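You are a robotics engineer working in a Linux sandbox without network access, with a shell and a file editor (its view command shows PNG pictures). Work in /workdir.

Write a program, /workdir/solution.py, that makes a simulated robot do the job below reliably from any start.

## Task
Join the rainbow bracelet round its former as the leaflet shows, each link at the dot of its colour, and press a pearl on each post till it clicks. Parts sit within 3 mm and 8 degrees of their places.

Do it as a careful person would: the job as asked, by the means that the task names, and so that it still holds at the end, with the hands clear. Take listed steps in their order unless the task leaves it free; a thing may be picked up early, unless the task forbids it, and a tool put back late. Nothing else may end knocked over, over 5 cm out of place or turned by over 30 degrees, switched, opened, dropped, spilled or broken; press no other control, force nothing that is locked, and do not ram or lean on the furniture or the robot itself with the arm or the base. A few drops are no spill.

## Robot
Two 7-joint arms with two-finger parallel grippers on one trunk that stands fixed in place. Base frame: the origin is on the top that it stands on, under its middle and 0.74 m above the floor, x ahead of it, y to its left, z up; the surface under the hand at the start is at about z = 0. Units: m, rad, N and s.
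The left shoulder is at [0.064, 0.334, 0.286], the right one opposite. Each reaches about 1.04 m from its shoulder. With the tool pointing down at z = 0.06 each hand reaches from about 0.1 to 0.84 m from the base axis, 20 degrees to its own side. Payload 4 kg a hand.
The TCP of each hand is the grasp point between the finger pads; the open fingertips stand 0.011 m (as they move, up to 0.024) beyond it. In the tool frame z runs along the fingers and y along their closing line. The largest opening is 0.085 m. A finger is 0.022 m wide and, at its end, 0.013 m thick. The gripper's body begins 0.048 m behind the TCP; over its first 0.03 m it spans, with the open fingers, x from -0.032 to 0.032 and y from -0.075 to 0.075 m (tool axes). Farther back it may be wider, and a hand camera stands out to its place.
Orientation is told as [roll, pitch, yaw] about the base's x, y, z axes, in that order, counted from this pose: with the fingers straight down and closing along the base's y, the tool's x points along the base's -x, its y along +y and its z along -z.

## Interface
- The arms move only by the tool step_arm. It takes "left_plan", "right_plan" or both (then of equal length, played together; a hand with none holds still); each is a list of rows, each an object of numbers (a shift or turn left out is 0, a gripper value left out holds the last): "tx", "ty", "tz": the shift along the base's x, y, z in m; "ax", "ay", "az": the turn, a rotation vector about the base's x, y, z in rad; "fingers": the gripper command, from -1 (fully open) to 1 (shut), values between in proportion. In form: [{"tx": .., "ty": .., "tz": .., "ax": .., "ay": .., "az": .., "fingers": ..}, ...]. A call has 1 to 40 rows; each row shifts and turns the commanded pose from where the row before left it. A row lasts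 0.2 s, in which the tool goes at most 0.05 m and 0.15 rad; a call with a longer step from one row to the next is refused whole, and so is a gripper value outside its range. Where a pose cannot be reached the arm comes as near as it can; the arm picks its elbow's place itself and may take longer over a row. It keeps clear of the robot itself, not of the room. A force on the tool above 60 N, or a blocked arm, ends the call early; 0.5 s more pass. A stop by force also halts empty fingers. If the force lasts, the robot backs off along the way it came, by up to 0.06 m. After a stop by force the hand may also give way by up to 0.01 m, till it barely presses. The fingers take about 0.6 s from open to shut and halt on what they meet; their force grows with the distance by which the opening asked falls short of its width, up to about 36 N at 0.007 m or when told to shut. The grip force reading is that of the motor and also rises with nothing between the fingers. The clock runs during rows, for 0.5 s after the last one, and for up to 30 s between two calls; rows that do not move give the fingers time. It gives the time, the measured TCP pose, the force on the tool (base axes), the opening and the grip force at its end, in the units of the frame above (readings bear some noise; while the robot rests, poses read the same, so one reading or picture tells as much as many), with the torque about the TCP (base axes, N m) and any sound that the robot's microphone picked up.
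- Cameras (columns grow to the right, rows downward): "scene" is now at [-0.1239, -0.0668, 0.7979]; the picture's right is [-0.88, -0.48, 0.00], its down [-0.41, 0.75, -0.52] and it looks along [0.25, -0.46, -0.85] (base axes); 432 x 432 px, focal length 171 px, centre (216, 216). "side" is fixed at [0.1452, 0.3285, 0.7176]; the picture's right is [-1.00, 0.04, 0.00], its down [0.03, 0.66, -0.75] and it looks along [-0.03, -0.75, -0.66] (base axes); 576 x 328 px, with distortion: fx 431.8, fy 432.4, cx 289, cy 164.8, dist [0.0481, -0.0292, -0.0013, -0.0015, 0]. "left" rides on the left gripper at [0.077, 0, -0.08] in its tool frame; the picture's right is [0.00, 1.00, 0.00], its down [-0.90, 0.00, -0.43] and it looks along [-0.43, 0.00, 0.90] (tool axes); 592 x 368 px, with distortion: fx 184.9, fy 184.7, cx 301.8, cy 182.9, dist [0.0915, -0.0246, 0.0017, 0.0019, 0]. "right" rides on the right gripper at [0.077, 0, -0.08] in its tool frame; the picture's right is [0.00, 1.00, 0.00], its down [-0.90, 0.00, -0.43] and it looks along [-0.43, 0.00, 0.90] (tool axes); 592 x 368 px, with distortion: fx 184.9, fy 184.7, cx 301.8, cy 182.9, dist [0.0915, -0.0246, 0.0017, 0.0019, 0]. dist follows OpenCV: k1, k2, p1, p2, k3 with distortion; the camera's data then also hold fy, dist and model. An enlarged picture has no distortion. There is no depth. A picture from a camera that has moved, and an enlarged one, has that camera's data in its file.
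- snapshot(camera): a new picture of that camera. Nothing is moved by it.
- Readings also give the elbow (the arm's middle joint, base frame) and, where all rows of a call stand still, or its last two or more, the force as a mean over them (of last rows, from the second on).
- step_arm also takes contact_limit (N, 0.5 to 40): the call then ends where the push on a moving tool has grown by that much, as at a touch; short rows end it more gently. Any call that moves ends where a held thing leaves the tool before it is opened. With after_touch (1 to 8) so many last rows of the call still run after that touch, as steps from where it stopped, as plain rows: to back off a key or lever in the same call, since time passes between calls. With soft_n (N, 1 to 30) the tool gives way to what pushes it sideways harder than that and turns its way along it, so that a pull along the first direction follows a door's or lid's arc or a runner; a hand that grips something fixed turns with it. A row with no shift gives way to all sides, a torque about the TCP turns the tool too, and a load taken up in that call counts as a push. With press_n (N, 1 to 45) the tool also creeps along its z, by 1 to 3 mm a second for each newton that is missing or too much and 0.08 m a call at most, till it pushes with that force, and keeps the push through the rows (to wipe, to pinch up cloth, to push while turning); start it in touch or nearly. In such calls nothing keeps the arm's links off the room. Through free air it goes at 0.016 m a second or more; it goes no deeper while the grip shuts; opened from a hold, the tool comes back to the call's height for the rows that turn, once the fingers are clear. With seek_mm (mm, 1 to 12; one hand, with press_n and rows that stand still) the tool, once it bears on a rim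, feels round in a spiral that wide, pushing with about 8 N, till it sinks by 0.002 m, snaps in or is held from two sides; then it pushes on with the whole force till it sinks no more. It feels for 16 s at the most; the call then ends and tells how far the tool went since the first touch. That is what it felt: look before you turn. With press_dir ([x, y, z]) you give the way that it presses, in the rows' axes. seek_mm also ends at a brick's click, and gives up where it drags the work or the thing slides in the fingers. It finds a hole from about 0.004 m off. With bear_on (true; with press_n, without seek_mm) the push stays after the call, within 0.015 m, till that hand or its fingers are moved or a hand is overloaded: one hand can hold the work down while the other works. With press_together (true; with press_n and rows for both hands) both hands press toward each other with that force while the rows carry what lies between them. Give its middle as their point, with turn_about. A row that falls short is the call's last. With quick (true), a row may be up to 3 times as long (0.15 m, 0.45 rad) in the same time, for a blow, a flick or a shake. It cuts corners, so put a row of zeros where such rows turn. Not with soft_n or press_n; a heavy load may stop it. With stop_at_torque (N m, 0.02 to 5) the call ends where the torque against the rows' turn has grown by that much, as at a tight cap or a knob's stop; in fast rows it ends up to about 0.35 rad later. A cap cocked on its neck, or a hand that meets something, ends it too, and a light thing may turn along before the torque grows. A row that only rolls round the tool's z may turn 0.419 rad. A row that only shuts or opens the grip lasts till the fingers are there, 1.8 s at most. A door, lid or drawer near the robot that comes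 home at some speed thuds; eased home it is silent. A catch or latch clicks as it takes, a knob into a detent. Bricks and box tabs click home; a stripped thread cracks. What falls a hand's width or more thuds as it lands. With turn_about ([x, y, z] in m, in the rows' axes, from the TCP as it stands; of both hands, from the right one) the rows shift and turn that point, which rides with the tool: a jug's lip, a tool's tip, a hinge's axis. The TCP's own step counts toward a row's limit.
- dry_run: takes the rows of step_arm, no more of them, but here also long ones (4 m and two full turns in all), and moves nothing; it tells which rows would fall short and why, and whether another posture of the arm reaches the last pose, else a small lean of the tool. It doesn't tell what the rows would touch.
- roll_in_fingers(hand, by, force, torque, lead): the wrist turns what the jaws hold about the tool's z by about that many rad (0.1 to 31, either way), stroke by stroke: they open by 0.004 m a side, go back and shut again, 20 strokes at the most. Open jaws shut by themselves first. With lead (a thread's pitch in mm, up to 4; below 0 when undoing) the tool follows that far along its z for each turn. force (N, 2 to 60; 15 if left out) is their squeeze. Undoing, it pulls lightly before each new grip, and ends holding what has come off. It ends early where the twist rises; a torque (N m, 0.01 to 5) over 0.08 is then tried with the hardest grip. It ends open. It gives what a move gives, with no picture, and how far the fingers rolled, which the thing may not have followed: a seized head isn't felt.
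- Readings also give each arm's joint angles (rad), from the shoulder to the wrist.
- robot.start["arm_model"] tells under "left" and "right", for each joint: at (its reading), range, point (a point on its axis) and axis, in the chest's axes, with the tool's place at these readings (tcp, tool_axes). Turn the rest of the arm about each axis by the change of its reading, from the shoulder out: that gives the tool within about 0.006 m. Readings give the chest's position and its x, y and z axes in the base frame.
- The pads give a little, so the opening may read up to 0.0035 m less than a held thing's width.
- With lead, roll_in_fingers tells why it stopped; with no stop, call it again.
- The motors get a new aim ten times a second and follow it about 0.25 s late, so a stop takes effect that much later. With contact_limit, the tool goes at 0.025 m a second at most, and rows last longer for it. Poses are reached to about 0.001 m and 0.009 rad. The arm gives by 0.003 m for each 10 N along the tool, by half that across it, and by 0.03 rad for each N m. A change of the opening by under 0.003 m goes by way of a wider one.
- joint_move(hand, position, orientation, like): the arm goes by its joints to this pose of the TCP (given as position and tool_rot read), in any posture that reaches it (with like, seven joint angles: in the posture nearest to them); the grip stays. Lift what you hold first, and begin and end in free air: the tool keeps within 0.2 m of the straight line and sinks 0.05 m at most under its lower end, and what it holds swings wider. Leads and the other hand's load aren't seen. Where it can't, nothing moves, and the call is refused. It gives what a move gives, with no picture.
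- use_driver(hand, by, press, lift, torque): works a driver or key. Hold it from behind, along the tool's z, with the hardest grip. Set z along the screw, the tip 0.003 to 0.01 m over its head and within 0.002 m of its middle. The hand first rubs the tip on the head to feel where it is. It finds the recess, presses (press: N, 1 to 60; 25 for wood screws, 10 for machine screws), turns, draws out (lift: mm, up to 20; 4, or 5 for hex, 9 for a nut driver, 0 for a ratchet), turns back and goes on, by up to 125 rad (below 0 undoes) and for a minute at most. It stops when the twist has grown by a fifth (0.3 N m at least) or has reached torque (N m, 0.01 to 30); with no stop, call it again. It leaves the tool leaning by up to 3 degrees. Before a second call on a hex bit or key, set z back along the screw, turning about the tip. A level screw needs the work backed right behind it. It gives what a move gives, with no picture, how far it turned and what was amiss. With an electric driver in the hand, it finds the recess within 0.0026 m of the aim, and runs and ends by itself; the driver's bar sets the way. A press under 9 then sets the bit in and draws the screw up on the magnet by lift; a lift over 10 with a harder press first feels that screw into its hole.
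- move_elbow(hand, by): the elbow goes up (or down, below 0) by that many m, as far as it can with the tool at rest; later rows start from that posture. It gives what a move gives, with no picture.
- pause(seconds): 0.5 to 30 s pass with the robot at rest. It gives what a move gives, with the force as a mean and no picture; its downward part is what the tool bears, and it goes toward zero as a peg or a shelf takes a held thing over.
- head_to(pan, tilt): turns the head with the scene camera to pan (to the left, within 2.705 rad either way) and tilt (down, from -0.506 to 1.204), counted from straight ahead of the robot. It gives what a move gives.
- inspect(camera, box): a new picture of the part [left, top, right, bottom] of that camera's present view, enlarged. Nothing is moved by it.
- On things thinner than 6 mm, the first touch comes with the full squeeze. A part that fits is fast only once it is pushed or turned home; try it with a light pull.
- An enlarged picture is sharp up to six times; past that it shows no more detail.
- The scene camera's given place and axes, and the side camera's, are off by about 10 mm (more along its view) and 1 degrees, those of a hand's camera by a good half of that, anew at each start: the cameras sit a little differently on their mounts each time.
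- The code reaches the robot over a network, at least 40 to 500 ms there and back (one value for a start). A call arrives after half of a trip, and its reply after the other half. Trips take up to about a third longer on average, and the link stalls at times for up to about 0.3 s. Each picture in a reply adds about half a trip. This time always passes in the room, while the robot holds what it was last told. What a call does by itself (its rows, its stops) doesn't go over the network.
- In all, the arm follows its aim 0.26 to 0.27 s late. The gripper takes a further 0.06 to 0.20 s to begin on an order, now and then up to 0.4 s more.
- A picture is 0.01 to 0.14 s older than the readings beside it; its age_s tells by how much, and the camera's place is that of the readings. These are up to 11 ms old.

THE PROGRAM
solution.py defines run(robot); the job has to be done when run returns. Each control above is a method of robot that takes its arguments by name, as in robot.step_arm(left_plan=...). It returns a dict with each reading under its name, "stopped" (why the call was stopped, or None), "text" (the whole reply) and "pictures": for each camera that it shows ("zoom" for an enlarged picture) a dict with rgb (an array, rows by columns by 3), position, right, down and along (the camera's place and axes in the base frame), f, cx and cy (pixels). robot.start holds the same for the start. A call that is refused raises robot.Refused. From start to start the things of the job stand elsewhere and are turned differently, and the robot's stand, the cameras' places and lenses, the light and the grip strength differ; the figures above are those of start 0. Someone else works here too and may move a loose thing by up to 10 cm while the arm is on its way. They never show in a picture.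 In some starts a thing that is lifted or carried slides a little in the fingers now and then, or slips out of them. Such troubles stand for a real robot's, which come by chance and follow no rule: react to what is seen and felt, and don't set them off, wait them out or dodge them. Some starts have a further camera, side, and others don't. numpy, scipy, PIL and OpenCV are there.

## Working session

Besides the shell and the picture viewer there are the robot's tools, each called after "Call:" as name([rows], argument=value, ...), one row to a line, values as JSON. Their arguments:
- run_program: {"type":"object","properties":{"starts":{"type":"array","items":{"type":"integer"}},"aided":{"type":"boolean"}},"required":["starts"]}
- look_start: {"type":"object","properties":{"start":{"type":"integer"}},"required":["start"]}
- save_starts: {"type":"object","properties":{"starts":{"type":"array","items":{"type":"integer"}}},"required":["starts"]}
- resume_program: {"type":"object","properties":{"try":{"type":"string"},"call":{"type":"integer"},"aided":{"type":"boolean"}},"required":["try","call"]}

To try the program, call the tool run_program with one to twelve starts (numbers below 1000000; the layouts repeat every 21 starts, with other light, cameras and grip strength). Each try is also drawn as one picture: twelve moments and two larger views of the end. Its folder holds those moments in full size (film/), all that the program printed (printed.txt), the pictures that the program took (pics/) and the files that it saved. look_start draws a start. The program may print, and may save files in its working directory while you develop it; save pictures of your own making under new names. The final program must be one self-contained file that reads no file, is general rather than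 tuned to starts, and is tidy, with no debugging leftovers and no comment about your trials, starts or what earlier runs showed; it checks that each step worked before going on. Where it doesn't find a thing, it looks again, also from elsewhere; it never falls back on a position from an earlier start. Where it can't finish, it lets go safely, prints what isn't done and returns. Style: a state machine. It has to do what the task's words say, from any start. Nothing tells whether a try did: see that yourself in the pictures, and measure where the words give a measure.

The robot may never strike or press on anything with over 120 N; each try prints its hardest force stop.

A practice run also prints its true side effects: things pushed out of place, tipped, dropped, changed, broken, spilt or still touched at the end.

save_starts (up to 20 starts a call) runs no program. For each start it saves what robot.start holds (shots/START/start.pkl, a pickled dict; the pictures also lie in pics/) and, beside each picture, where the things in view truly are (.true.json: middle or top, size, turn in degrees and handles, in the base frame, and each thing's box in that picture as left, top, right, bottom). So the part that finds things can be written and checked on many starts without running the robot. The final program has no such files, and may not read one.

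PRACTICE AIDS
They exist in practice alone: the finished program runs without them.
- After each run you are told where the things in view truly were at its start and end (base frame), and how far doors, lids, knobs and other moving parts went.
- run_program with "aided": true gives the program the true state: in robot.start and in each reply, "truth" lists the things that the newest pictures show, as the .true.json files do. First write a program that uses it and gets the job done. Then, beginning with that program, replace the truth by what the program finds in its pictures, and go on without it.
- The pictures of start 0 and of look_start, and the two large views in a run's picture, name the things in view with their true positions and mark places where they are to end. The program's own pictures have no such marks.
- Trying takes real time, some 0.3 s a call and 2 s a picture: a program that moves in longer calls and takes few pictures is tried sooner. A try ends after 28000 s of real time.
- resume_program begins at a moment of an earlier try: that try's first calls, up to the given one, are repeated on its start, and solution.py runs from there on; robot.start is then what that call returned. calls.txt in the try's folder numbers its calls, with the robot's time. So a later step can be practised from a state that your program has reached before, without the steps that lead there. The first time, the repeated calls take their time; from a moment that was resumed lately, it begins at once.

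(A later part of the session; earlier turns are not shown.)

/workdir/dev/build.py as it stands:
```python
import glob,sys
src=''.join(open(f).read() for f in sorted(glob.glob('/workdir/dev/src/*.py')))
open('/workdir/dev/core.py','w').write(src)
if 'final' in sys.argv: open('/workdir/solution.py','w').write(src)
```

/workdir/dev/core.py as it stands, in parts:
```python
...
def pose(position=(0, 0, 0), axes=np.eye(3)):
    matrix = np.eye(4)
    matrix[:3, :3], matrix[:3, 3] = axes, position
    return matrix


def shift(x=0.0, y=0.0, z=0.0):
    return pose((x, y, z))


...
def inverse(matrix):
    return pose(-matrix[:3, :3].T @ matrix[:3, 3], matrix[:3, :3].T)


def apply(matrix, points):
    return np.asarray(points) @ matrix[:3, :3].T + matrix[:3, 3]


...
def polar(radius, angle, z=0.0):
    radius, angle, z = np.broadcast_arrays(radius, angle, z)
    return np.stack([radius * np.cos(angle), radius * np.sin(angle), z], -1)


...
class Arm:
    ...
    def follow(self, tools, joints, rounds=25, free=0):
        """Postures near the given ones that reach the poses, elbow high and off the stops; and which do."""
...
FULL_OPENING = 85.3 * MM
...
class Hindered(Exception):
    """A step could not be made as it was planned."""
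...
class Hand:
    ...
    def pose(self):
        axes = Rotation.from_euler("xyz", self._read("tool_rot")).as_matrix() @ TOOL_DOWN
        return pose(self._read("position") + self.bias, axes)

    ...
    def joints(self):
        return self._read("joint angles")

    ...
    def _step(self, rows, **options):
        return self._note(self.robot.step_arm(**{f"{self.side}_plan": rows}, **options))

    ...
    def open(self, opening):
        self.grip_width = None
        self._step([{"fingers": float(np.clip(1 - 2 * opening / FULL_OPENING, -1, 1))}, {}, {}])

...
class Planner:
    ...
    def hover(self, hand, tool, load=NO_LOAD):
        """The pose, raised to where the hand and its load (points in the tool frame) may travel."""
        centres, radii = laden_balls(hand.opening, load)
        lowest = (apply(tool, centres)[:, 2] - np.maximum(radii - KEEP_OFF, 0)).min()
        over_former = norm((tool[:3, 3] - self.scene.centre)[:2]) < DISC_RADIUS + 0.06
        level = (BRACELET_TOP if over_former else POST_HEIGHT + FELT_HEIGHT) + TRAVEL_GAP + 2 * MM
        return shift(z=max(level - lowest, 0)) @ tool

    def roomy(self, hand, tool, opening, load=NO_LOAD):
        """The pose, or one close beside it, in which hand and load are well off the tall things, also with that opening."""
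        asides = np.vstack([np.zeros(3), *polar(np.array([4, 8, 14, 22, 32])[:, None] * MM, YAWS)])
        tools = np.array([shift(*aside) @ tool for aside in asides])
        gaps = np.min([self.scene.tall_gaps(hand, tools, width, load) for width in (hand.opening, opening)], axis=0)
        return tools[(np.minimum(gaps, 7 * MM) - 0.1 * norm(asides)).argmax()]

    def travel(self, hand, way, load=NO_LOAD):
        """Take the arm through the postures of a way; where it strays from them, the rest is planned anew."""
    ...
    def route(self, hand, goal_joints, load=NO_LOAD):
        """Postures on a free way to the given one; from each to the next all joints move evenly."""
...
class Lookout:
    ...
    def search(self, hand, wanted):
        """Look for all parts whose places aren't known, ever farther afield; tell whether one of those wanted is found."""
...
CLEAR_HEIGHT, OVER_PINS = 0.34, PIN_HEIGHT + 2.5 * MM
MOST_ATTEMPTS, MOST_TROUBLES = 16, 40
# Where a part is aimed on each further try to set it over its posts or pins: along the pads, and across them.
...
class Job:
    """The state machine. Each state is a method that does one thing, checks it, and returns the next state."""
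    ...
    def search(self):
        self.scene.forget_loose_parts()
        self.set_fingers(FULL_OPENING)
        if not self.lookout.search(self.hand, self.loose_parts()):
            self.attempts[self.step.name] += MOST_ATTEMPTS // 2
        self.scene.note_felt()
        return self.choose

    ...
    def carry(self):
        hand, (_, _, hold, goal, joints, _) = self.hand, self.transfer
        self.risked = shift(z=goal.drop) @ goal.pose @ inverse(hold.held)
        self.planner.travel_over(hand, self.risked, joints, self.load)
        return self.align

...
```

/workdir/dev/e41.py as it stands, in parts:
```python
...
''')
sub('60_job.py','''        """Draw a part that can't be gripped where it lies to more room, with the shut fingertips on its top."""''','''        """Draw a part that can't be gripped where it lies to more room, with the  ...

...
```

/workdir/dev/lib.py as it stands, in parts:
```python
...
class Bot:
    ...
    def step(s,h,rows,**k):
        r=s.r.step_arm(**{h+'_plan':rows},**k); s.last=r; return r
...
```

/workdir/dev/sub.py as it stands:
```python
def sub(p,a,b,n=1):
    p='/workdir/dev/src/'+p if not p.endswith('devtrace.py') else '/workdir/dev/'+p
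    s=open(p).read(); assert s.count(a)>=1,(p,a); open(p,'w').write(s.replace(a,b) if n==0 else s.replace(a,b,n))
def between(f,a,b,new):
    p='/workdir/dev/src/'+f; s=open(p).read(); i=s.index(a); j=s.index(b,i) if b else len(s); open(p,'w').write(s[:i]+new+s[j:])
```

Call:
run_program(starts=[101,122,89,90,91,93,94,97,98,99,100,102])

```text
start 101: the program ran to its end; ended at 672 s after 307 calls; force stops 0; side effects: none; picture: runs/040_start101/film.png
truly, at the start (base frame, m): bracelet link middle [0.269, -0.406, 0.011], turned -6.0 degrees; bracelet link middle [0.131, -0.154, 0.015], turned 45.0 degrees; bracelet link middle [0.07, -0.17, 0.011], turned -119.0 degrees; bracelet link middle [0.26, -0.324, 0.015], turned 53.0 degrees; bracelet link middle [0.386, -0.409, 0.011], turned 52.0 degrees; pearl cap middle [0.103, -0.032, 0.011], turned -40.0 degrees; pearl cap middle [0.141, -0.065, 0.011], turned -40.0 degrees; pearl cap middle [0.18, -0.097, 0.011], turned -40.0 degrees; pearl cap middle [0.218, -0.129, 0.011], turned -40.0 degrees; pearl cap middle [0.256, -0.162, 0.011], turned -40.0 degrees; pearl cap middle [0.294, -0.194, 0.011], turned -40.0 degrees; rainbow bracelet leaflet middle [0.43, -0.056, 0.133], turned -33.0 degrees; felt pearl pad middle [0.199, -0.113, 0.003], turned -40.0 degrees; starter link middle [0.179, -0.245, 0.027], turned 45.0 degrees
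truly, at the end (base frame, m): bracelet link middle [0.188, -0.278, 0.023], turned -15.0 degrees; bracelet link middle [0.164, -0.301, 0.027], turned -76.0 degrees; bracelet link middle [0.132, -0.292, 0.023], turned -136.0 degrees; bracelet link middle [0.123, -0.26, 0.027], turned 164.0 degrees; bracelet link middle [0.147, -0.236, 0.023], turned 104.0 degrees; pearl cap middle [0.19, -0.26, 0.039], turned -25.0 degrees; pearl cap middle [0.165, -0.234, 0.039], turned 3.0 degrees; pearl cap middle [0.13, -0.243, 0.039], turned 33.0 degrees; pearl cap middle [0.121, -0.278, 0.039], turned 33.0 degrees; pearl cap middle [0.146, -0.303, 0.039], turned 2.0 degrees; pearl cap middle [0.181, -0.295, 0.039], turned 3.0 degrees; starter link middle [0.18, -0.245, 0.027], turned 44.0 degrees; felt pearl pad middle [0.199, -0.113, 0.003], turned -40.0 degrees; rainbow bracelet leaflet middle [0.43, -0.056, 0.133], turned -33.0 degrees
The bracelet is finished.

start 122: the program ran to its end; ended at 572 s after 312 calls; force stops 0; side effects: none; picture: runs/040_start122/film.png
truly, at the start (base frame, m): bracelet link middle [0.27, -0.406, 0.011], turned -6.0 degrees; bracelet link middle [0.131, -0.154, 0.015], turned 45.0 degrees; bracelet link middle [0.07, -0.17, 0.011], turned -119.0 degrees; bracelet link middle [0.26, -0.323, 0.015], turned 53.0 degrees; bracelet link middle [0.386, -0.408, 0.011], turned 52.0 degrees; pearl cap middle [0.103, -0.032, 0.011], turned -40.0 degrees; pearl cap middle [0.141, -0.064, 0.011], turned -40.0 degrees; pearl cap middle [0.18, -0.097, 0.011], turned -40.0 degrees; pearl cap middle [0.218, -0.129, 0.011], turned -40.0 degrees; pearl cap middle [0.256, -0.161, 0.011], turned -40.0 degrees; pearl cap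 middle [0.294, -0.194, 0.011], turned -40.0 degrees; rainbow bracelet leaflet middle [0.43, -0.056, 0.133], turned -33.0 degrees; starter link middle [0.179, -0.245, 0.027], turned 45.0 degrees; felt pearl pad middle [0.199, -0.113, 0.003], turned -40.0 degrees
truly, at the end (base frame, m): bracelet link middle [0.188, -0.278, 0.023], turned -15.0 degrees; bracelet link middle [0.165, -0.301, 0.027], turned -76.0 degrees; bracelet link middle [0.132, -0.292, 0.023], turned -135.0 degrees; bracelet link middle [0.124, -0.26, 0.027], turned 165.0 degrees; bracelet link middle [0.147, -0.236, 0.023], turned 104.0 degrees; pearl cap middle [0.191, -0.26, 0.039], turned -25.0 degrees; pearl cap middle [0.165, -0.234, 0.039], turned 5.0 degrees; pearl cap middle [0.182, -0.294, 0.039], turned 3.0 degrees; pearl cap middle [0.131, -0.243, 0.039], turned 31.0 degrees; pearl cap middle [0.121, -0.278, 0.039], turned 34.0 degrees; pearl cap middle [0.147, -0.303, 0.039], turned 4.0 degrees; starter link middle [0.18, -0.245, 0.027], turned 45.0 degrees; felt pearl pad middle [0.199, -0.113, 0.003], turned -40.0 degrees; rainbow bracelet leaflet middle [0.43, -0.056, 0.133], turned -33.0 degrees
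The bracelet is finished.

start 89: the program ran to its end; ended at 564 s after 309 calls; force stops 0; side effects: none; picture: runs/040_start89/film.png
truly, at the start (base frame, m): bracelet link middle [0.159, -0.392, 0.011], turned 13.0 degrees; bracelet link middle [0.015, -0.136, 0.015], turned 51.0 degrees; bracelet link middle [0.02, -0.219, 0.011], turned -134.0 degrees; bracelet link middle [0.334, -0.333, 0.015], turned 73.0 degrees; bracelet link middle [0.305, -0.415, 0.011], turned 87.0 degrees; pearl cap middle [0.204, -0.115, 0.011], turned -39.0 degrees; pearl cap middle [0.243, -0.147, 0.011], turned -39.0 degrees; pearl cap middle [0.282, -0.178, 0.011], turned -39.0 degrees; pearl cap middle [0.321, -0.21, 0.011], turned -39.0 degrees; pearl cap middle [0.359, -0.241, 0.011], turned -39.0 degrees; pearl cap middle [0.398, -0.273, 0.011], turned -39.0 degrees; rainbow bracelet leaflet middle [0.324, 0.041, 0.133], turned -42.0 degrees; felt pearl pad middle [0.301, -0.194, 0.003], turned -39.0 degrees
truly, at the end (base frame, m): bracelet link middle [0.188, -0.278, 0.023], turned -15.0 degrees; bracelet link middle [0.164, -0.302, 0.027], turned -75.0 degrees; bracelet link middle [0.132, -0.293, 0.023], turned -135.0 degrees; bracelet link middle [0.123, -0.26, 0.027], turned 166.0 degrees; bracelet link middle [0.147, -0.236, 0.023], turned 104.0 degrees; pearl cap middle [0.13, -0.243, 0.039], turned 8.0 degrees; pearl cap middle [0.121, -0.278, 0.039], turned 8.0 degrees; pearl cap middle [0.146, -0.304, 0.039], turned -24.0 degrees; pearl cap middle [0.181, -0.295, 0.039], turned -55.0 degrees; pearl cap middle [0.165, -0.234, 0.039], turned -85.0 degrees; pearl cap middle [0.19, -0.26, 0.039], turned -54.0 degrees; starter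 link middle [0.179, -0.245, 0.027], turned 45.0 degrees; felt pearl pad middle [0.301, -0.194, 0.003], turned -39.0 degrees; rainbow bracelet leaflet middle [0.324, 0.041, 0.133], turned -42.0 degrees
The bracelet is finished.

start 90: the program ran to its end; ended at 553 s after 262 calls; force stops 0; side effects: none; picture: runs/040_start90/film.png
truly, at the start (base frame, m): bracelet link middle [0.314, -0.389, 0.011], turned 18.0 degrees; bracelet link middle [0.103, -0.157, 0.015], turned 50.0 degrees; bracelet link middle [0.039, -0.215, 0.011], turned -91.0 degrees; bracelet link middle [0.264, -0.3, 0.015], turned 33.0 degrees; bracelet link middle [0.221, -0.368, 0.011], turned 85.0 degrees; pearl cap middle [0.157, -0.083, 0.011], turned -50.0 degrees; pearl cap middle [0.189, -0.122, 0.011], turned -50.0 degrees; pearl cap middle [0.221, -0.16, 0.011], turned -50.0 degrees; pearl cap middle [0.253, -0.198, 0.011], turned -50.0 degrees; pearl cap middle [0.286, -0.236, 0.011], turned -50.0 degrees; pearl cap middle [0.318, -0.274, 0.011], turned -50.0 degrees; rainbow bracelet leaflet middle [0.319, 0.021, 0.133], turned -54.0 degrees; felt pearl pad middle [0.237, -0.179, 0.003], turned -50.0 degrees; starter link middle [0.179, -0.245, 0.027], turned 45.0 degrees
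truly, at the end (base frame, m): bracelet link middle [0.188, -0.277, 0.023], turned -14.0 degrees; bracelet link middle [0.164, -0.302, 0.027], turned -75.0 degrees; bracelet link middle [0.132, -0.293, 0.023], turned -135.0 degrees; bracelet link middle [0.123, -0.26, 0.027], turned 166.0 degrees; bracelet link middle [0.147, -0.236, 0.023], turned 105.0 degrees; pearl cap middle [0.19, -0.259, 0.039], turned -35.0 degrees; pearl cap middle [0.165, -0.234, 0.039], turned -66.0 degrees; pearl cap middle [0.13, -0.243, 0.039], turned -5.0 degrees; pearl cap middle [0.121, -0.278, 0.039], turned -117.0 degrees; pearl cap middle [0.146, -0.304, 0.039], turned -154.0 degrees; pearl cap middle [0.181, -0.295, 0.039], turned -96.0 degrees; starter link middle [0.179, -0.245, 0.027], turned 44.0 degrees; felt pearl pad middle [0.237, -0.179, 0.003], turned -50.0 degrees; rainbow bracelet leaflet middle [0.319, 0.021, 0.133], turned -54.0 degrees
The bracelet is finished.

start 91: the program ran to its end; ended at 552 s after 274 calls; force stops 0; side effects: none; picture: runs/040_start91/film.png
truly, at the start (base frame, m): bracelet link middle [0.185, -0.427, 0.011], turned 55.0 degrees; bracelet link middle [0.085, -0.111, 0.015], turned 73.0 degrees; bracelet link middle [0.032, -0.195, 0.011], turned -141.0 degrees; bracelet link middle [0.252, -0.339, 0.015], turned 79.0 degrees; bracelet link middle [0.315, -0.373, 0.011], turned 65.0 degrees; pearl cap middle [0.216, -0.143, 0.011], turned -46.0 degrees; pearl cap middle [0.25, -0.179, 0.011], turned -46.0 degrees; pearl cap middle [0.285, -0.215, 0.011], turned -46.0 degrees; pearl cap middle [0.32, -0.251, 0.011], turned -46.0 degrees; pearl cap middle [0.354, -0.287, 0.011], turned -46.0 degrees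; pearl cap middle [0.389, -0.323, 0.011], turned -46.0 degrees; rainbow bracelet leaflet middle [0.38, -0.023, 0.133], turned -44.0 degrees; felt pearl pad middle [0.302, -0.233, 0.003], turned -46.0 degrees
truly, at the end (base frame, m): bracelet link middle [0.188, -0.277, 0.023], turned -15.0 degrees; bracelet link middle [0.165, -0.301, 0.027], turned -75.0 degrees; bracelet link middle [0.132, -0.293, 0.023], turned -135.0 degrees; bracelet link middle [0.123, -0.26, 0.027], turned 165.0 degrees; bracelet link middle [0.147, -0.237, 0.023], turned 105.0 degrees; pearl cap middle [0.13, -0.243, 0.039], turned -1.0 degrees; pearl cap middle [0.121, -0.278, 0.039], turned -2.0 degrees; pearl cap middle [0.147, -0.304, 0.039], turned -32.0 degrees; pearl cap middle [0.181, -0.294, 0.039], turned -61.0 degrees; pearl cap middle [0.165, -0.234, 0.039], turned -90.0 degrees; pearl cap middle [0.191, -0.26, 0.039], turned -61.0 degrees; starter link middle [0.18, -0.245, 0.027], turned 45.0 degrees; felt pearl pad middle [0.302, -0.233, 0.003], turned -46.0 degrees; rainbow bracelet leaflet middle [0.38, -0.023, 0.133], turned -44.0 degrees
The bracelet is finished.

start 93: the program ran to its end; ended at 1027 s after 509 calls; force stops 0; side effects: none; picture: runs/040_start93/film.png
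truly, at the start (base frame, m): bracelet link middle [0.186, -0.393, 0.011], turned 22.0 degrees; bracelet link middle [0.054, -0.179, 0.015], turned 35.0 degrees; bracelet link middle [0.005, -0.203, 0.011], turned -92.0 degrees; bracelet link middle [0.265, -0.343, 0.015], turned 59.0 degrees; bracelet link middle [0.395, -0.444, 0.011], turned 49.0 degrees; pearl cap middle [0.157, -0.111, 0.011], turned -45.0 degrees; pearl cap middle [0.192, -0.147, 0.011], turned -45.0 degrees; pearl cap middle [0.227, -0.182, 0.011], turned -45.0 degrees; pearl cap middle [0.262, -0.218, 0.011], turned -45.0 degrees; pearl cap middle [0.297, -0.253, 0.011], turned -45.0 degrees; pearl cap middle [0.332, -0.289, 0.011], turned -45.0 degrees; rainbow bracelet leaflet middle [0.443, -0.106, 0.133], turned -55.0 degrees; felt pearl pad middle [0.244, -0.2, 0.003], turned -45.0 degrees; sealed paste pot middle [0.813, -0.318, 0.042], turned -45.0 degrees
truly, at the end (base frame, m): bracelet link middle [0.188, -0.277, 0.023], turned -15.0 degrees; bracelet link middle [0.165, -0.301, 0.027], turned -75.0 degrees; bracelet link middle [0.132, -0.292, 0.023], turned -134.0 degrees; bracelet link middle [0.123, -0.26, 0.027], turned 164.0 degrees; bracelet link middle [0.147, -0.236, 0.023], turned 105.0 degrees; pearl cap middle [0.165, -0.234, 0.039], turned -60.0 degrees; pearl cap middle [0.13, -0.244, 0.039], turned -90.0 degrees; pearl cap middle [0.12, -0.278, 0.039], turned 29.0 degrees; pearl cap middle [0.147, -0.303, 0.039], turned -3.0 degrees; pearl cap middle [0.181, -0.294, 0.039], turned 31.0 degrees; pearl cap middle [0.191, -0.26, 0.039], turned 2.0 degrees; starter link middle [0.18, -0.245, 0.027], turned 45.0 degrees; felt pearl pad middle [0.244, -0.2, 0.003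], turned -45.0 degrees; rainbow bracelet leaflet middle [0.443, -0.106, 0.133], turned -55.0 degrees
carry: the part has slipped from its grip
recover: stopped in row 1 (left hand): the held thing left the tool; the commanded pose is now the measured one
carry: the part has slipped from its grip
The bracelet is finished.

start 94: the program ran to its end; ended at 547 s after 291 calls; force stops 0; side effects: none; picture: runs/040_start94/film.png
truly, at the start (base frame, m): bracelet link middle [0.27, -0.371, 0.011], turned 48.0 degrees; bracelet link middle [0.064, -0.085, 0.015], turned 62.0 degrees; bracelet link middle [0.011, -0.218, 0.011], turned -148.0 degrees; bracelet link middle [0.286, -0.297, 0.015], turned 75.0 degrees; bracelet link middle [0.211, -0.502, 0.011], turned 63.0 degrees; pearl cap middle [0.145, -0.062, 0.011], turned -46.0 degrees; pearl cap middle [0.18, -0.098, 0.011], turned -46.0 degrees; pearl cap middle [0.215, -0.134, 0.011], turned -46.0 degrees; pearl cap middle [0.249, -0.17, 0.011], turned -46.0 degrees; pearl cap middle [0.284, -0.206, 0.011], turned -46.0 degrees; pearl cap middle [0.319, -0.242, 0.011], turned -46.0 degrees; rainbow bracelet leaflet middle [0.369, 0.001, 0.133], turned -60.0 degrees; felt pearl pad middle [0.232, -0.152, 0.003], turned -46.0 degrees
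truly, at the end (base frame, m): bracelet link middle [0.188, -0.277, 0.023], turned -16.0 degrees; bracelet link middle [0.164, -0.301, 0.027], turned -75.0 degrees; bracelet link middle [0.132, -0.293, 0.023], turned -135.0 degrees; bracelet link middle [0.123, -0.26, 0.027], turned 165.0 degrees; bracelet link middle [0.147, -0.237, 0.023], turned 105.0 degrees; pearl cap middle [0.191, -0.259, 0.039], turned -1.0 degrees; pearl cap middle [0.165, -0.234, 0.039], turned -61.0 degrees; pearl cap middle [0.13, -0.244, 0.039], turned -1.0 degrees; pearl cap middle [0.121, -0.278, 0.039], turned 29.0 degrees; pearl cap middle [0.146, -0.303, 0.039], turned -148.0 degrees; pearl cap middle [0.181, -0.294, 0.039], turned -61.0 degrees; starter link middle [0.179, -0.245, 0.027], turned 46.0 degrees; felt pearl pad middle [0.232, -0.152, 0.003], turned -46.0 degrees; rainbow bracelet leaflet middle [0.369, 0.001, 0.133], turned -60.0 degrees
The bracelet is finished.

start 97: the program ran to its end; ended at 607 s after 312 calls; force stops 0; side effects: none; picture: runs/040_start97/film.png
truly, at the start (base frame, m): bracelet link middle [0.177, -0.437, 0.011], turned 47.0 degrees; bracelet link middle [0.054, -0.183, 0.015], turned 34.0 degrees; bracelet link middle [0.031, -0.106, 0.011], turned -102.0 degrees; bracelet link middle [0.314, -0.344, 0.015], turned 103.0 degrees; bracelet link middle [0.383, -0.454, 0.011], turned 76.0 degrees; pearl cap middle [0.122, -0.094, 0.011], turned -37.0 degrees; pearl cap middle [0.162, -0.124, 0.011], turned -37.0 degrees; pearl cap middle [0.202, -0.154, 0.011], turned -37.0 degrees; pearl cap middle [0.242, -0.184, 0.011], turned -37.0 degrees; pearl cap middle [0.282, -0.214, 0.011], turned -37.0 degrees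; rainbow bracelet leaflet middle [0.406, -0.028, 0.133], turned -48.0 degrees
truly, at the end (base frame, m): bracelet link middle [0.188, -0.278, 0.023], turned -15.0 degrees; bracelet link middle [0.165, -0.301, 0.027], turned -75.0 degrees; bracelet link middle [0.133, -0.293, 0.023], turned -135.0 degrees; bracelet link middle [0.123, -0.26, 0.027], turned 166.0 degrees; bracelet link middle [0.147, -0.236, 0.023], turned 104.0 degrees; pearl cap middle [0.19, -0.26, 0.039], turned 8.0 degrees; pearl cap middle [0.165, -0.234, 0.039], turned -23.0 degrees; pearl cap middle [0.13, -0.243, 0.039], turned 9.0 degrees; pearl cap middle [0.121, -0.278, 0.039], turned 9.0 degrees; pearl cap middle [0.147, -0.304, 0.039], turned -22.0 degrees; pearl cap middle [0.181, -0.294, 0.039], turned -54.0 degrees; starter link middle [0.18, -0.245, 0.027], turned 44.0 degrees; felt pearl pad middle [0.182, -0.139, 0.003], turned -37.0 degrees; rainbow bracelet leaflet middle [0.406, -0.028, 0.133], turned -48.0 degrees
The bracelet is finished.

start 98: the program ran to its end; ended at 659 s after 320 calls; force stops 0; side effects: none; picture: runs/040_start98/film.png
truly, at the start (base frame, m): bracelet link middle [0.276, -0.33, 0.011], turned 20.0 degrees; bracelet link middle [0.061, -0.095, 0.015], turned 66.0 degrees; bracelet link middle [0.004, -0.123, 0.011], turned -147.0 degrees; bracelet link middle [0.147, -0.387, 0.015], turned 101.0 degrees; bracelet link middle [0.312, -0.481, 0.011], turned 64.0 degrees; pearl cap middle [0.175, -0.036, 0.011], turned -53.0 degrees; pearl cap middle [0.205, -0.076, 0.011], turned -53.0 degrees; pearl cap middle [0.234, -0.116, 0.011], turned -53.0 degrees; pearl cap middle [0.264, -0.156, 0.011], turned -53.0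 degrees; pearl cap middle [0.294, -0.196, 0.011], turned -53.0 degrees; pearl cap middle [0.324, -0.237, 0.011], turned -53.0 degrees; rainbow bracelet leaflet middle [0.336, 0.038, 0.133], turned -48.0 degrees; felt pearl pad middle [0.249, -0.136, 0.003], turned -53.0 degrees
truly, at the end (base frame, m): bracelet link middle [0.188, -0.278, 0.023], turned -15.0 degrees; bracelet link middle [0.165, -0.301, 0.027], turned -75.0 degrees; bracelet link middle [0.132, -0.293, 0.023], turned -135.0 degrees; bracelet link middle [0.123, -0.26, 0.027], turned 165.0 degrees; bracelet link middle [0.147, -0.236, 0.023], turned 105.0 degrees; pearl cap middle [0.191, -0.259, 0.039], turned -8.0 degrees; pearl cap middle [0.165, -0.234, 0.039], turned -68.0 degrees; pearl cap middle [0.13, -0.244, 0.039], turned 65.0 degrees; pearl cap middle [0.121, -0.278, 0.039], turned 22.0 degrees; pearl cap middle [0.147, -0.304, 0.039], turned -39.0 degrees; pearl cap middle [0.181, -0.294, 0.039], turned -68.0 degrees; starter link middle [0.18, -0.245, 0.027], turned 45.0 degrees; felt pearl pad middle [0.249, -0.136, 0.003], turned -53.0 degrees; rainbow bracelet leaflet middle [0.336, 0.038, 0.133], turned -48.0 degrees
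The bracelet is finished.

start 99: the program ran to its end; ended at 567 s after 304 calls; force stops 0; side effects: none; picture: runs/040_start99/film.png
truly, at the start (base frame, m): bracelet link middle [0.202, -0.447, 0.011], turned -13.0 degrees; bracelet link middle [0.056, -0.174, 0.015], turned 62.0 degrees; bracelet link middle [0.007, -0.233, 0.011], turned -99.0 degrees; bracelet link middle [0.274, -0.378, 0.015], turned 88.0 degrees; bracelet link middle [0.35, -0.468, 0.011], turned 35.0 degrees; pearl cap middle [0.151, -0.101, 0.011], turned -44.0 degrees; pearl cap middle [0.187, -0.136, 0.011], turned -44.0 degrees; pearl cap middle [0.223, -0.17, 0.011], turned -44.0 degrees; pearl cap middle [0.259, -0.205, 0.011], turned -44.0 degrees; pearl cap middle [0.295, -0.24, 0.011], turned -44.0 degrees; pearl cap middle [0.33, -0.275, 0.011], turned -44.0 degrees; rainbow bracelet leaflet middle [0.363, -0.025, 0.133], turned -30.0 degrees; felt pearl pad middle [0.241, -0.188, 0.003], turned -44.0 degrees
truly, at the end (base frame, m): bracelet link middle [0.188, -0.278, 0.023], turned -15.0 degrees; bracelet link middle [0.164, -0.301, 0.027], turned -75.0 degrees; bracelet link middle [0.132, -0.292, 0.023], turned -136.0 degrees; bracelet link middle [0.123, -0.26, 0.027], turned 165.0 degrees; bracelet link middle [0.147, -0.236, 0.023], turned 104.0 degrees; pearl cap middle [0.165, -0.234, 0.039], turned 1.0 degrees; pearl cap middle [0.13, -0.243, 0.039], turned 0.0 degrees; pearl cap middle [0.146, -0.303, 0.039], turned 0.0 degrees; pearl cap middle [0.121, -0.278, 0.039], turned 30.0 degrees; pearl cap middle [0.181, -0.294, 0.039], turned 1.0 degrees; pearl cap middle [0.191, -0.26, 0.039], turned -1.0 degrees; starter link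 middle [0.18, -0.245, 0.027], turned 45.0 degrees; felt pearl pad middle [0.241, -0.188, 0.003], turned -44.0 degrees; rainbow bracelet leaflet middle [0.363, -0.025, 0.133], turned -30.0 degrees
The bracelet is finished.

start 100: the program ran to its end; ended at 941 s after 468 calls; force stops 0; side effects: none; picture: runs/040_start100/film.png
truly, at the start (base frame, m): bracelet link middle [0.245, -0.377, 0.011], turned 32.0 degrees; bracelet link middle [0.072, -0.116, 0.015], turned 64.0 degrees; bracelet link middle [0.004, -0.224, 0.011], turned -159.0 degrees; bracelet link middle [0.352, -0.363, 0.015], turned 87.0 degrees; bracelet link middle [0.324, -0.458, 0.011], turned 25.0 degrees; pearl cap middle [0.162, -0.084, 0.011], turned -49.0 degrees; pearl cap middle [0.195, -0.121, 0.011], turned -49.0 degrees; pearl cap middle [0.228, -0.159, 0.011], turned -49.0 degrees; pearl cap middle [0.26, -0.197, 0.011], turned -49.0 degrees; pearl cap middle [0.293, -0.235, 0.011], turned -49.0 degrees; pearl cap middle [0.325, -0.273, 0.011], turned -49.0 degrees; rainbow bracelet leaflet middle [0.445, -0.148, 0.133], turned -48.0 degrees; felt pearl pad middle [0.244, -0.178, 0.003], turned -49.0 degrees
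truly, at the end (base frame, m): bracelet link middle [0.188, -0.278, 0.023], turned -16.0 degrees; bracelet link middle [0.164, -0.301, 0.027], turned -75.0 degrees; bracelet link middle [0.132, -0.292, 0.023], turned -135.0 degrees; bracelet link middle [0.123, -0.26, 0.027], turned 165.0 degrees; bracelet link middle [0.148, -0.236, 0.023], turned 104.0 degrees; pearl cap middle [0.165, -0.234, 0.039], turned -155.0 degrees; pearl cap middle [0.13, -0.243, 0.039], turned 26.0 degrees; pearl cap middle [0.121, -0.278, 0.039], turned -121.0 degrees; pearl cap middle [0.146, -0.304, 0.039], turned -5.0 degrees; pearl cap middle [0.181, -0.294, 0.039], turned 28.0 degrees; pearl cap middle [0.191, -0.26, 0.039], turned -133.0 degrees; starter link middle [0.18, -0.245, 0.027], turned 45.0 degrees; felt pearl pad middle [0.244, -0.178, 0.003], turned -49.0 degrees; rainbow bracelet leaflet middle [0.445, -0.148, 0.133], turned -48.0 degrees
carry: the part has slipped from its grip
carry: the part has slipped from its grip
The bracelet is finished.

start 102: the program ran to its end; ended at 819 s after 384 calls; force stops 0; side effects: none; picture: runs/040_start102/film.png
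truly, at the start (base frame, m): bracelet link middle [0.143, -0.385, 0.011], turned 21.0 degrees; bracelet link middle [0.079, -0.162, 0.015], turned 33.0 degrees; bracelet link middle [-0.003, -0.251, 0.011], turned -115.0 degrees; bracelet link middle [0.293, -0.375, 0.015], turned 90.0 degrees; bracelet link middle [0.313, -0.473, 0.011], turned 25.0 degrees; pearl cap middle [0.218, -0.154, 0.011], turned -47.0 degrees; pearl cap middle [0.252, -0.19, 0.011], turned -47.0 degrees; pearl cap middle [0.286, -0.227, 0.011], turned -47.0 degrees; pearl cap middle [0.32, -0.264, 0.011], turned -47.0 degrees; pearl cap middle [0.354, -0.301, 0.011], turned -47.0 degrees; pearl cap middle [0.387, -0.338, 0.011], turned -47.0 degrees; rainbow bracelet leaflet middle [0.324, 0.005, 0.133], turned -40.0 degrees; felt pearl pad middle [0.303, -0.246, 0.003], turned -47.0 degrees; starter link middle [0.179, -0.245, 0.027], turned 45.0 degrees; masking tape roll middle [0.757, -0.233, 0.012], turned -45.0 degrees
truly, at the end (base frame, m): bracelet link middle [0.143, -0.385, 0.011], turned 21.0 degrees; bracelet link middle [0.079, -0.162, 0.015], turned 33.0 degrees; bracelet link middle [-0.003, -0.251, 0.011], turned -115.0 degrees; bracelet link middle [0.309, -0.37, 0.008], turned -32.0 degrees; bracelet link middle [0.313, -0.473, 0.011], turned 25.0 degrees; pearl cap middle [0.218, -0.153, 0.011], turned -47.0 degrees; pearl cap middle [0.252, -0.19, 0.011], turned -47.0 degrees; pearl cap middle [0.287, -0.224, 0.011], turned -45.0 degrees; pearl cap middle [0.32, -0.264, 0.011], turned -47.0 degrees; pearl cap middle [0.354, -0.301, 0.011], turned -47.0 degrees; pearl cap middle [0.387, -0.338, 0.011], turned -47.0 degrees; starter link middle [0.179, -0.245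, 0.027], turned 45.0 degrees; felt pearl pad middle [0.303, -0.245, 0.002], turned -47.0 degrees; rainbow bracelet leaflet middle [0.324, 0.005, 0.133], turned -40.0 degrees
carry: the part has slipped from its grip
recover: stopped in row 1 (right hand): the held thing left the tool; the commanded pose is now the measured one
carry: the part has slipped from its grip
carry: the part has slipped from its grip
pick: the part has slipped from its grip
Not done: blue link, yellow link, orange link, green link, purple link, pearl 5, pearl 4, pearl 6, pearl 3, pearl 1, pearl 2
```

```bash
cd /workdir; grep -c BUG runs/040_*/log.txt | grep -v ":0"; awk '$1>55' runs/040_start102/log.txt | grep -vE "identify (pearl|or|ye|gr|pu)| CHOOSE| ring |STRAYED|INSPECT_CL" | sed -E 's/ +/ /g; s/; the commanded.*//' | cut -c1-165 | head -120
```

```text
 74.1 c47 TAKE_OVER r blue link
 128.2 c72 calibrated [ -4.4 0.6 -7.2 -5.2 -14.1 -4.3] (155.7 -267.9 12.7 | 0.0 0.0 45.5) 0.22
 128.2 c72 plan right seat w14 tilt 0 lean 50 drop 0 cost 2.46 0.6s
 128.2 c72 APPROACH r blue link
 138.1 c77 again (292.6 -377.3 -0.0 | 0.1 -0.4 90.5) was (293.8 -375.8 0.3 | 0.1 -0.0 90.4) v26 [0.76]
 138.1 c77 PICK r blue link
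 141.3 c78 feel 4.0 reached True off [ 0. 0.4 -0.2] [-0.4 -0.1 0. ] F [ 0.6 0.2 -0.4] open 22.8
 142.9 c79 gripped 13.5
 145.3 c80 CARRY r blue link
 147.1 c81 !! Hindered the part has slipped from its grip
 147.1 c81 RECOVER r blue link
 148.2 c83 < step_arm stopped: stopped in row 1 (right hand): the held thing left the tool
 148.9 c83 !! Hindered stopped in row 1 (right hand): the held thing left the tool
 148.9 c83 RECOVER r blue link
 168.0 c93 SEARCH r blue link
 175.5 c102 identify blue (305.5 -405.2 3.4 | 61.2 -89.7 137.3) False v33 [0.25 0.21 0.27 0.22 0.78 0.78 0.52 0.47] []
 188.5 c113 identify blue (304.4 -403.7 5.9 | -66.5 -88.9 -95.0) False v41 [0.19 0.17 0.18 0.18 0.83 0.84 0.74 0.74] []
 195.2 c118 identify blue (304.5 -404.2 5.0 | -70.6 -88.4 -91.0) False v44 [0.17 0.14 0.19 0.20 0.82 0.82 0.68 0.57] []
 215.9 c129 examine blue [ 314. -400. 8.] (303.2 -405.4 6.5 | 18.7 -89.1 179.4) tilt 89 best 0.76 v47 [] 13.2s
 215.9 c129 plan right STAGE (356.0 -408.6 0.7 | 0.0 0.0 -60.0) w41 tilt 0 lean -50 drop 0 cost 4.99 4.5s
 215.9 c129 APPROACH r blue link
 254.9 c136 again (303.4 -405.0 5.8 | 5.9 -89.1 -167.4) was (303.2 -405.4 6.5 | 18.7 -89.1 179.4) v48 [0.84]
 254.9 c136 PICK r blue link
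 258.6 c137 feel 4.0 reached True off [-0.2 -0.3 0.6] [-0. 0.1 -0.3] F [-0.1 -0.7 0.6] open 48.9
 260.2 c138 gripped 40.7
 262.4 c139 CARRY r blue link
 268.5 c141 < joint_move stopped: stopped (right hand): the held thing left the tool
 274.0 c141 !! Hindered the part has slipped from its grip
 274.0 c141 RECOVER r blue link
 308.9 c154 SEARCH r blue link
 316.3 c163 identify blue (329.5 -375.3 3.0 | 28.8 -89.6 -79.9) False v55 [0.23 0.24 0.27 0.29 0.80 0.80 0.34 0.37] []
 329.7 c174 identify blue (329.0 -375.7 3.4 | -158.3 -89.9 106.9) False v63 [0.27 0.27 0.26 0.27 0.86 0.86 0.28 0.27] []
 351.6 c187 examine blue [ 323. -368. 6.] (327.6 -375.9 6.5 | 108.8 -89.7 -160.2) tilt 90 best 0.77 v67 [] 11.4s
 351.6 c187 plan left STAGE (255.7 -327.9 0.4 | 0.0 0.0 60.0) w41 tilt 0 lean -50 drop 0 cost 4.50 3.9s
 351.6 c187 CHANGE_HANDS r blue link
 373.7 c191 TAKE_OVER l blue link
 373.7 c191 plan left STAGE (255.7 -327.9 0.4 | 0.0 0.0 60.0) w41 tilt 0 lean -50 drop 0 cost 4.46 3.9s
 373.7 c191 APPROACH l blue link
 396.7 c200 again (328.0 -376.1 6.5 | 135.7 -89.6 173.1) was (327.8 -376.7 6.7 | 108.8 -89.7 -160.3) v68 [0.74]
 396.7 c200 PICK l blue link
 400.3 c201 feel 4.0 reached True off [-0. 0.1 -0. ] [-0. -0.2 0.2] F [ 0. -0.5 -0.1] open 49.1
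 401.7 c202 gripped 40.5
 403.9 c203 CARRY l blue link
 403.9 c204 REFUSED joint_move it found no way there; nothing moved
 403.9 c204 from [1.391, 0.935, 0.026, 1.642, -0.995, -0.429, 0.614] to [1.311, 0.714, 0.209, 1.517, -0.701, 0.396, -0.718] open 0.0405 (308.7 -352.5 72.4 | -179.4 -
 403.9 c204 dry 12 every row is in reach
 414.7 c207 ALIGN l blue link
 415.8 c209 in fingers moved [-0.4 -0.1 0.7] [-0.8 0.2 0.2] open 40.5 v69 [0.80 0.81 0.81]
 415.8 c209 SET_DOWN l blue link
 422.3 c210 feel 4.0 reached False off [ 0.2 -0.2 4.5] [-0. 0.2 -0.1] F [-0.3 0. 0.1] open 40.5
 422.3 c210 RELEASE l blue link
 426.5 c212 EXAMINE l blue link
 449.6 c225 examine blue [ 257. -326. 11.] (256.1 -327.9 0.8 | -0.1 -0.5 60.2) tilt 1 best 0.62 v72 [] 13.4s
 449.6 c225 plan right seat w14 tilt 0 lean -50 drop 0 cost 2.99 0.8s
 449.6 c225 CHANGE_HANDS l blue link
 481.2 c233 TAKE_OVER r blue link
 481.2 c233 plan right seat w14 tilt 0 lean -50 drop 0 cost 2.95 0.5s
 481.2 c233 APPROACH r blue link
 491.0 c239 again (255.9 -326.6 0.5 | 0.1 -0.3 60.3) was (255.8 -327.1 0.5 | -0.1 -0.5 60.3) v73 [0.86]
 491.0 c239 PICK r blue link
 494.9 c240 feel 4.0 reached True off [-0. -0.1 -0.8] [ 0. -0.2 -0.1] F [ 0.8 0.4 -0.2] open 22.3
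 496.4 c241 gripped 13.2
 499.1 c242 CARRY r blue link
 499.1 c243 < joint_move stopped: stopped (right hand): the held thing left the tool
 501.9 c243 !! Hindered the part has slipped from its grip
 501.9 c243 RECOVER r blue link
 513.4 c252 SEARCH r blue link
 520.8 c261 identify blue (282.3 -264.1 9.1 | 132.4 -79.7 168.7) False v80 [0.25 0.20 0.25 0.19 0.87 0.87 0.68 0.36] []
 535.1 c272 identify blue (282.4 -264.0 7.8 | 129.5 -79.8 171.6) False v88 [0.26 0.23 0.29 0.26 0.84 0.54 0.62 0.48] []
 556.0 c284 examine blue [ 277. -255. 10.] (282.4 -264.7 10.3 | 128.6 -79.3 172.3) tilt 97 best 0.73 v92 [] 14.2s
 556.0 c284 plan left STAGE (255.7 -327.9 6.4 | -60.0 -90.0 0.0) w21 tilt 90 lean -10 drop 0 cost 7.98 3.8s
 556.0 c284 CHANGE_HANDS r blue link
 582.2 c288 TAKE_OVER l blue link
 582.2 c288 plan left STAGE (255.7 -327.9 6.4 | -60.0 -90.0 0.0) w21 tilt 90 lean -10 drop 0 cost 7.96 4.3s
 582.2 c288 APPROACH l blue link
 610.2 c298 again (282.3 -265.1 10.6 | 128.0 -79.2 173.1) was (282.7 -265.5 10.6 | 128.6 -79.3 172.2) v93 [0.80]
 610.2 c298 PICK l blue link
 614.3 c299 feel 4.0 reached True off [-0.3 0.1 0.2] [-0.2 0.1 -0.1] F [-0.5 1. 1.1] open 28.8
 615.7 c300 gripped 21.1
 618.3 c301 CARRY l blue link
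 620.3 c302 ALIGN l blue link
 621.4 c304 in fingers moved [-0.1 -0.1 0.7] [-1.2 -0.5 0. ] open 21.1 v94 [0.85 0.85 0.85]
 621.4 c304 SET_DOWN l blue link
 627.9 c305 feel 4.0 reached False off [ 0.3 -0.4 4.1] [-0.2 0.2 0.1] F [-0.2 0. 0.8] open 21.1
 627.9 c305 RELEASE l blue link
 632.5 c307 EXAMINE l blue link
 654.7 c319 examine blue [ 251. -319. 9.] (256.4 -328.8 7.8 | 143.2 -86.6 157.5) tilt 93 best 0.6 v97 [] 18.1s
 654.7 c319 plan left STAGE (295.7 -387.9 0.4 | 0.0 0.0 60.0) w41 tilt 0 lean -50 drop 0 cost 4.82 4.3s
 654.7 c319 APPROACH l blue link
 686.8 c325 again (256.0 -328.3 7.4 | 145.7 -87.3 154.8) was (256.4 -328.8 7.8 | 143.2 -86.6 157.5) v98 [0.70]
 686.8 c325 PICK l blue link
 690.8 c326 feel 4.0 reached True off [ 0.7 0.4 -0.1] [-0.2 -0. -0. ] F [-0.4 -0.4 0.1] open 49.3
 692.2 c327 gripped 40.7
 694.8 c328 CARRY l blue link
 704.2 c330 ALIGN l blue link
 705.2 c332 in fingers moved [-0. -0.1 1.3] [-1.9 -1.6 -0.7] open 40.7 v99 [0.79 0.80 0.80]
 705.2 c332 SET_DOWN l blue link
 710.8 c333 feel 4.0 reached False off [-0.7 -0.3 4.7] [-0.2 0.2 0. ] F [-0.3 -0.8 2.2] open 40.7
 710.8 c333 RELEASE l blue link
 714.6 c335 EXAMINE l blue link
 740.1 c348 examine blue [ 297. -386. 11.] (295.9 -387.4 0.8 | 0.2 -0.5 60.0) tilt 1 best 0.6 v102 [] 11.0s
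 740.1 c348 plan right seat w41 tilt 0 lean -60 drop 0 cost 3.93 2.3s
 740.1 c348 CHANGE_HANDS l blue link
 772.8 c355 TAKE_OVER r blue link
 772.8 c355 plan right seat w41 tilt 0 lean -60 drop 0 cost 3.90 1.2s
 772.8 c355 APPROACH r blue link
 784.4 c362 again (295.3 -387.2 0.6 | -0.1 -0.7 60.2) was (295.8 -386.6 0.5 | 0.2 -0.5 60.1) v103 [0.85]
 784.4 c362 PICK r blue link
 788.3 c363 feel 4.0 reached True off [-0.3 -0.2 0.5] [-0. -0.2 -0.1] F [ 1.5 -0.7 -0.8] open 49.1
 789.9 c364 gripped 40.7
 789.9 c365 < step_arm stopped: stopped in row 8 (right hand): the held thing left the tool
 792.5 c365 !! Hindered the part has slipped from its grip
 792.5 c365 RECOVER r blue link
 805.5 c374 CHECK_ALL r blue link
 819.4 c383 END
```

```bash
cd /workdir; cat > dev/t66.py <<'E'
import glob,re,sys
for f in sorted(glob.glob('/workdir/runs/0*_start*/log.txt')):
    n=int(f.split('/')[-2][:3])
    if n<26 or n==27: continue
    o=[]; cur=None
    for l in open(f):
        m=re.search(r' PICK ([lr]) (\w+)',l)
        if m: hand,step=m.groups()
        m=re.search(r'gripped ([\d.]+)',l)
        if m: o.append(f'{hand}{step[:2]}{float(m.group(1)):.0f}'); cur=1
        if cur and ('slipped from' in l): o[-1]='*'+o[-1].upper(); cur=None
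        if cur and 'forced drop' in l: o[-1]='.'; cur=None
    if any('*' in x for x in o): print(f.split('/')[-2],' '.join(x if '*' in x else x[:3] for x in o))
E
python3 dev/t66.py; sed -n '78,84p' runs/040_start102/calls.txt | cut -c1-260
```

```text
026_start33 rbl *LYE14 lye ror ror rgr rgr rpu lpe lpe lpe lpe lpe
028_start24 rbl lye lor lgr lgr lpu lpe *LPE13 *LPE13 lpe lpe lpe lpe
028_start33 rbl lye ror rgr rgr rpu lpe lpe lpe lpe lpe *LPE13
031_start51 . rbl rbl *LBL41 lbl rbl lye lor lgr rpu rpe . . . lpe rpe rpe rpe rpe *RPE13 rpe rpe lpe lpe *RPE13 rpe rpe rpe rpe lpe lpe lpe rpe rpe rpe rpe rpe
031_start53 . *LBL41
034_start104 rbl rye ror *RGR48 lgr lgr *RGR14 rgr rgr rpu lpe lpe lpe
035_start60 *RBL13 rbl . lye lye lye lor .
035_start63 . rbl lye ror lgr . *LPU48 *RPU48 rpu lpu lpe lpe lpe . . lpe *LPE12
035_start64 lbl . *LYE21 *LYE41 lye rye .
036_start69 lbl . lye lye lye lye lor . lgr *RGR48 rgr rgr rgr rgr rpu . lpe lpe
036_start72 rbl . *RYE41 rye rye . *ROR48
037_start134 . rbl rbl . *RYE21 *RYE41 rye rye rye ror rgr rpu rpe rpe rpe rpe rpe rpe
037_start74 rbl rye rye ror lgr . lpe . *LPE12 lpe lpe lpe lpe *RPE13 rpe .
038_start82 rbl rye rye lor *LGR48 *LGR48 *LGR46 lgr lgr lgr lgr lpu lpe lpe lpe lpe lpe lpe
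038_start92 rbl rye *ROR14 ror rgr rpu rpe rpe rpe rpe rpe rpe rpe
040_start100 rbl *LYE41 lye lor lgr rpu rpe rpe rpe rpe rpe *RPE13 lpe
040_start102 *RBL14 *RBL41 lbl *RBL13 lbl lbl *RBL41
040_start93 rbl lye *LOR48 ror *ROR48 lor lor lgr lgr rpu rpe rpe rpe rpe rpe rpe
78 141.3 s step_arm
79 142.9 s step_arm
80 145.3 s step_arm
81 147.1 s joint_move
82 148.2 s pause
83 148.9 s step_arm
84 150.0 s pause
```

```bash
cd /workdir/dev; python3 - <<'E'
from sub import *
sub('60_job.py',"MOST_ATTEMPTS, MOST_TROUBLES = 16, 40","MOST_ATTEMPTS, MOST_TROUBLES = 48, 60")
E
python3 build.py; cat > ex6.py <<'E'
"""practice experiment: the fingers open in mid-carry, also again for a part that was dropped before"""
import sys,os; sys.path.insert(0,'/workdir/dev')
import core, devtrace
from core import *
def run(robot,first=0.25,again=0.3,most=5,limit=3000,near=0.3):
    rng=np.random.default_rng(int(os.getcwd().split('start')[-1])+int(os.getcwd().split('/')[-1][:3])*1000); dropped=[]; seen=[None]; carry=Job.carry
    def dropping(s):
        h,(_,part,hold,goal,joints,_)=s.hand,s.transfer
        if s.trial or len(dropped)>=most or rng.random()>(again if s.step.name in dropped else first): return carry(s)
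        dropped.append(s.step.name)
        P=s.planner; over=P.roomy(h,P.hover(h,shift(z=goal.drop)@goal.pose@inverse(hold.held),s.load),h.opening,s.load); way=P.route(h,h.arm.follow(over[None],joints[None])[0][0],s.load)
        way=[h.joints]+way; k=rng.integers(1,len(way)); u=rng.uniform(.05,1); late=rng.random()<near
        if late: k,u=len(way)-1,rng.uniform(.8,1)
        P.travel(h,way[1:k]+[way[k-1]+u*(way[k]-way[k-1])],s.load); w=h.grip_width
        d=polar(rng.uniform(0,.004 if late else .012),rng.uniform(0,6.3)); print('drop',part.kind[:2],np.round(apply(h.pose@hold.held,part.shape.middle)*1e3).astype(int),end=' ')
        h._step([dict(tx=d[0],ty=d[1],fingers=1-2*(w+.012)/FULL_OPENING),dict(tx=d[0],ty=d[1]),dict(tx=d[0],ty=d[1]),{},{},{'fingers':1.0},{},{}]); h.aim=h.pose
        raise Hindered('forced drop')
    dropping.__name__='carry'; Job.carry=dropping
    devtrace.run(robot,limit=limit)
E
cat > ../solution.py <<'E'
import sys; sys.path.insert(0,'/workdir/dev')
import ex6
def run(robot): ex6.run(robot)
E
cp -r src hist/src_041
```

```text
(no output)
```

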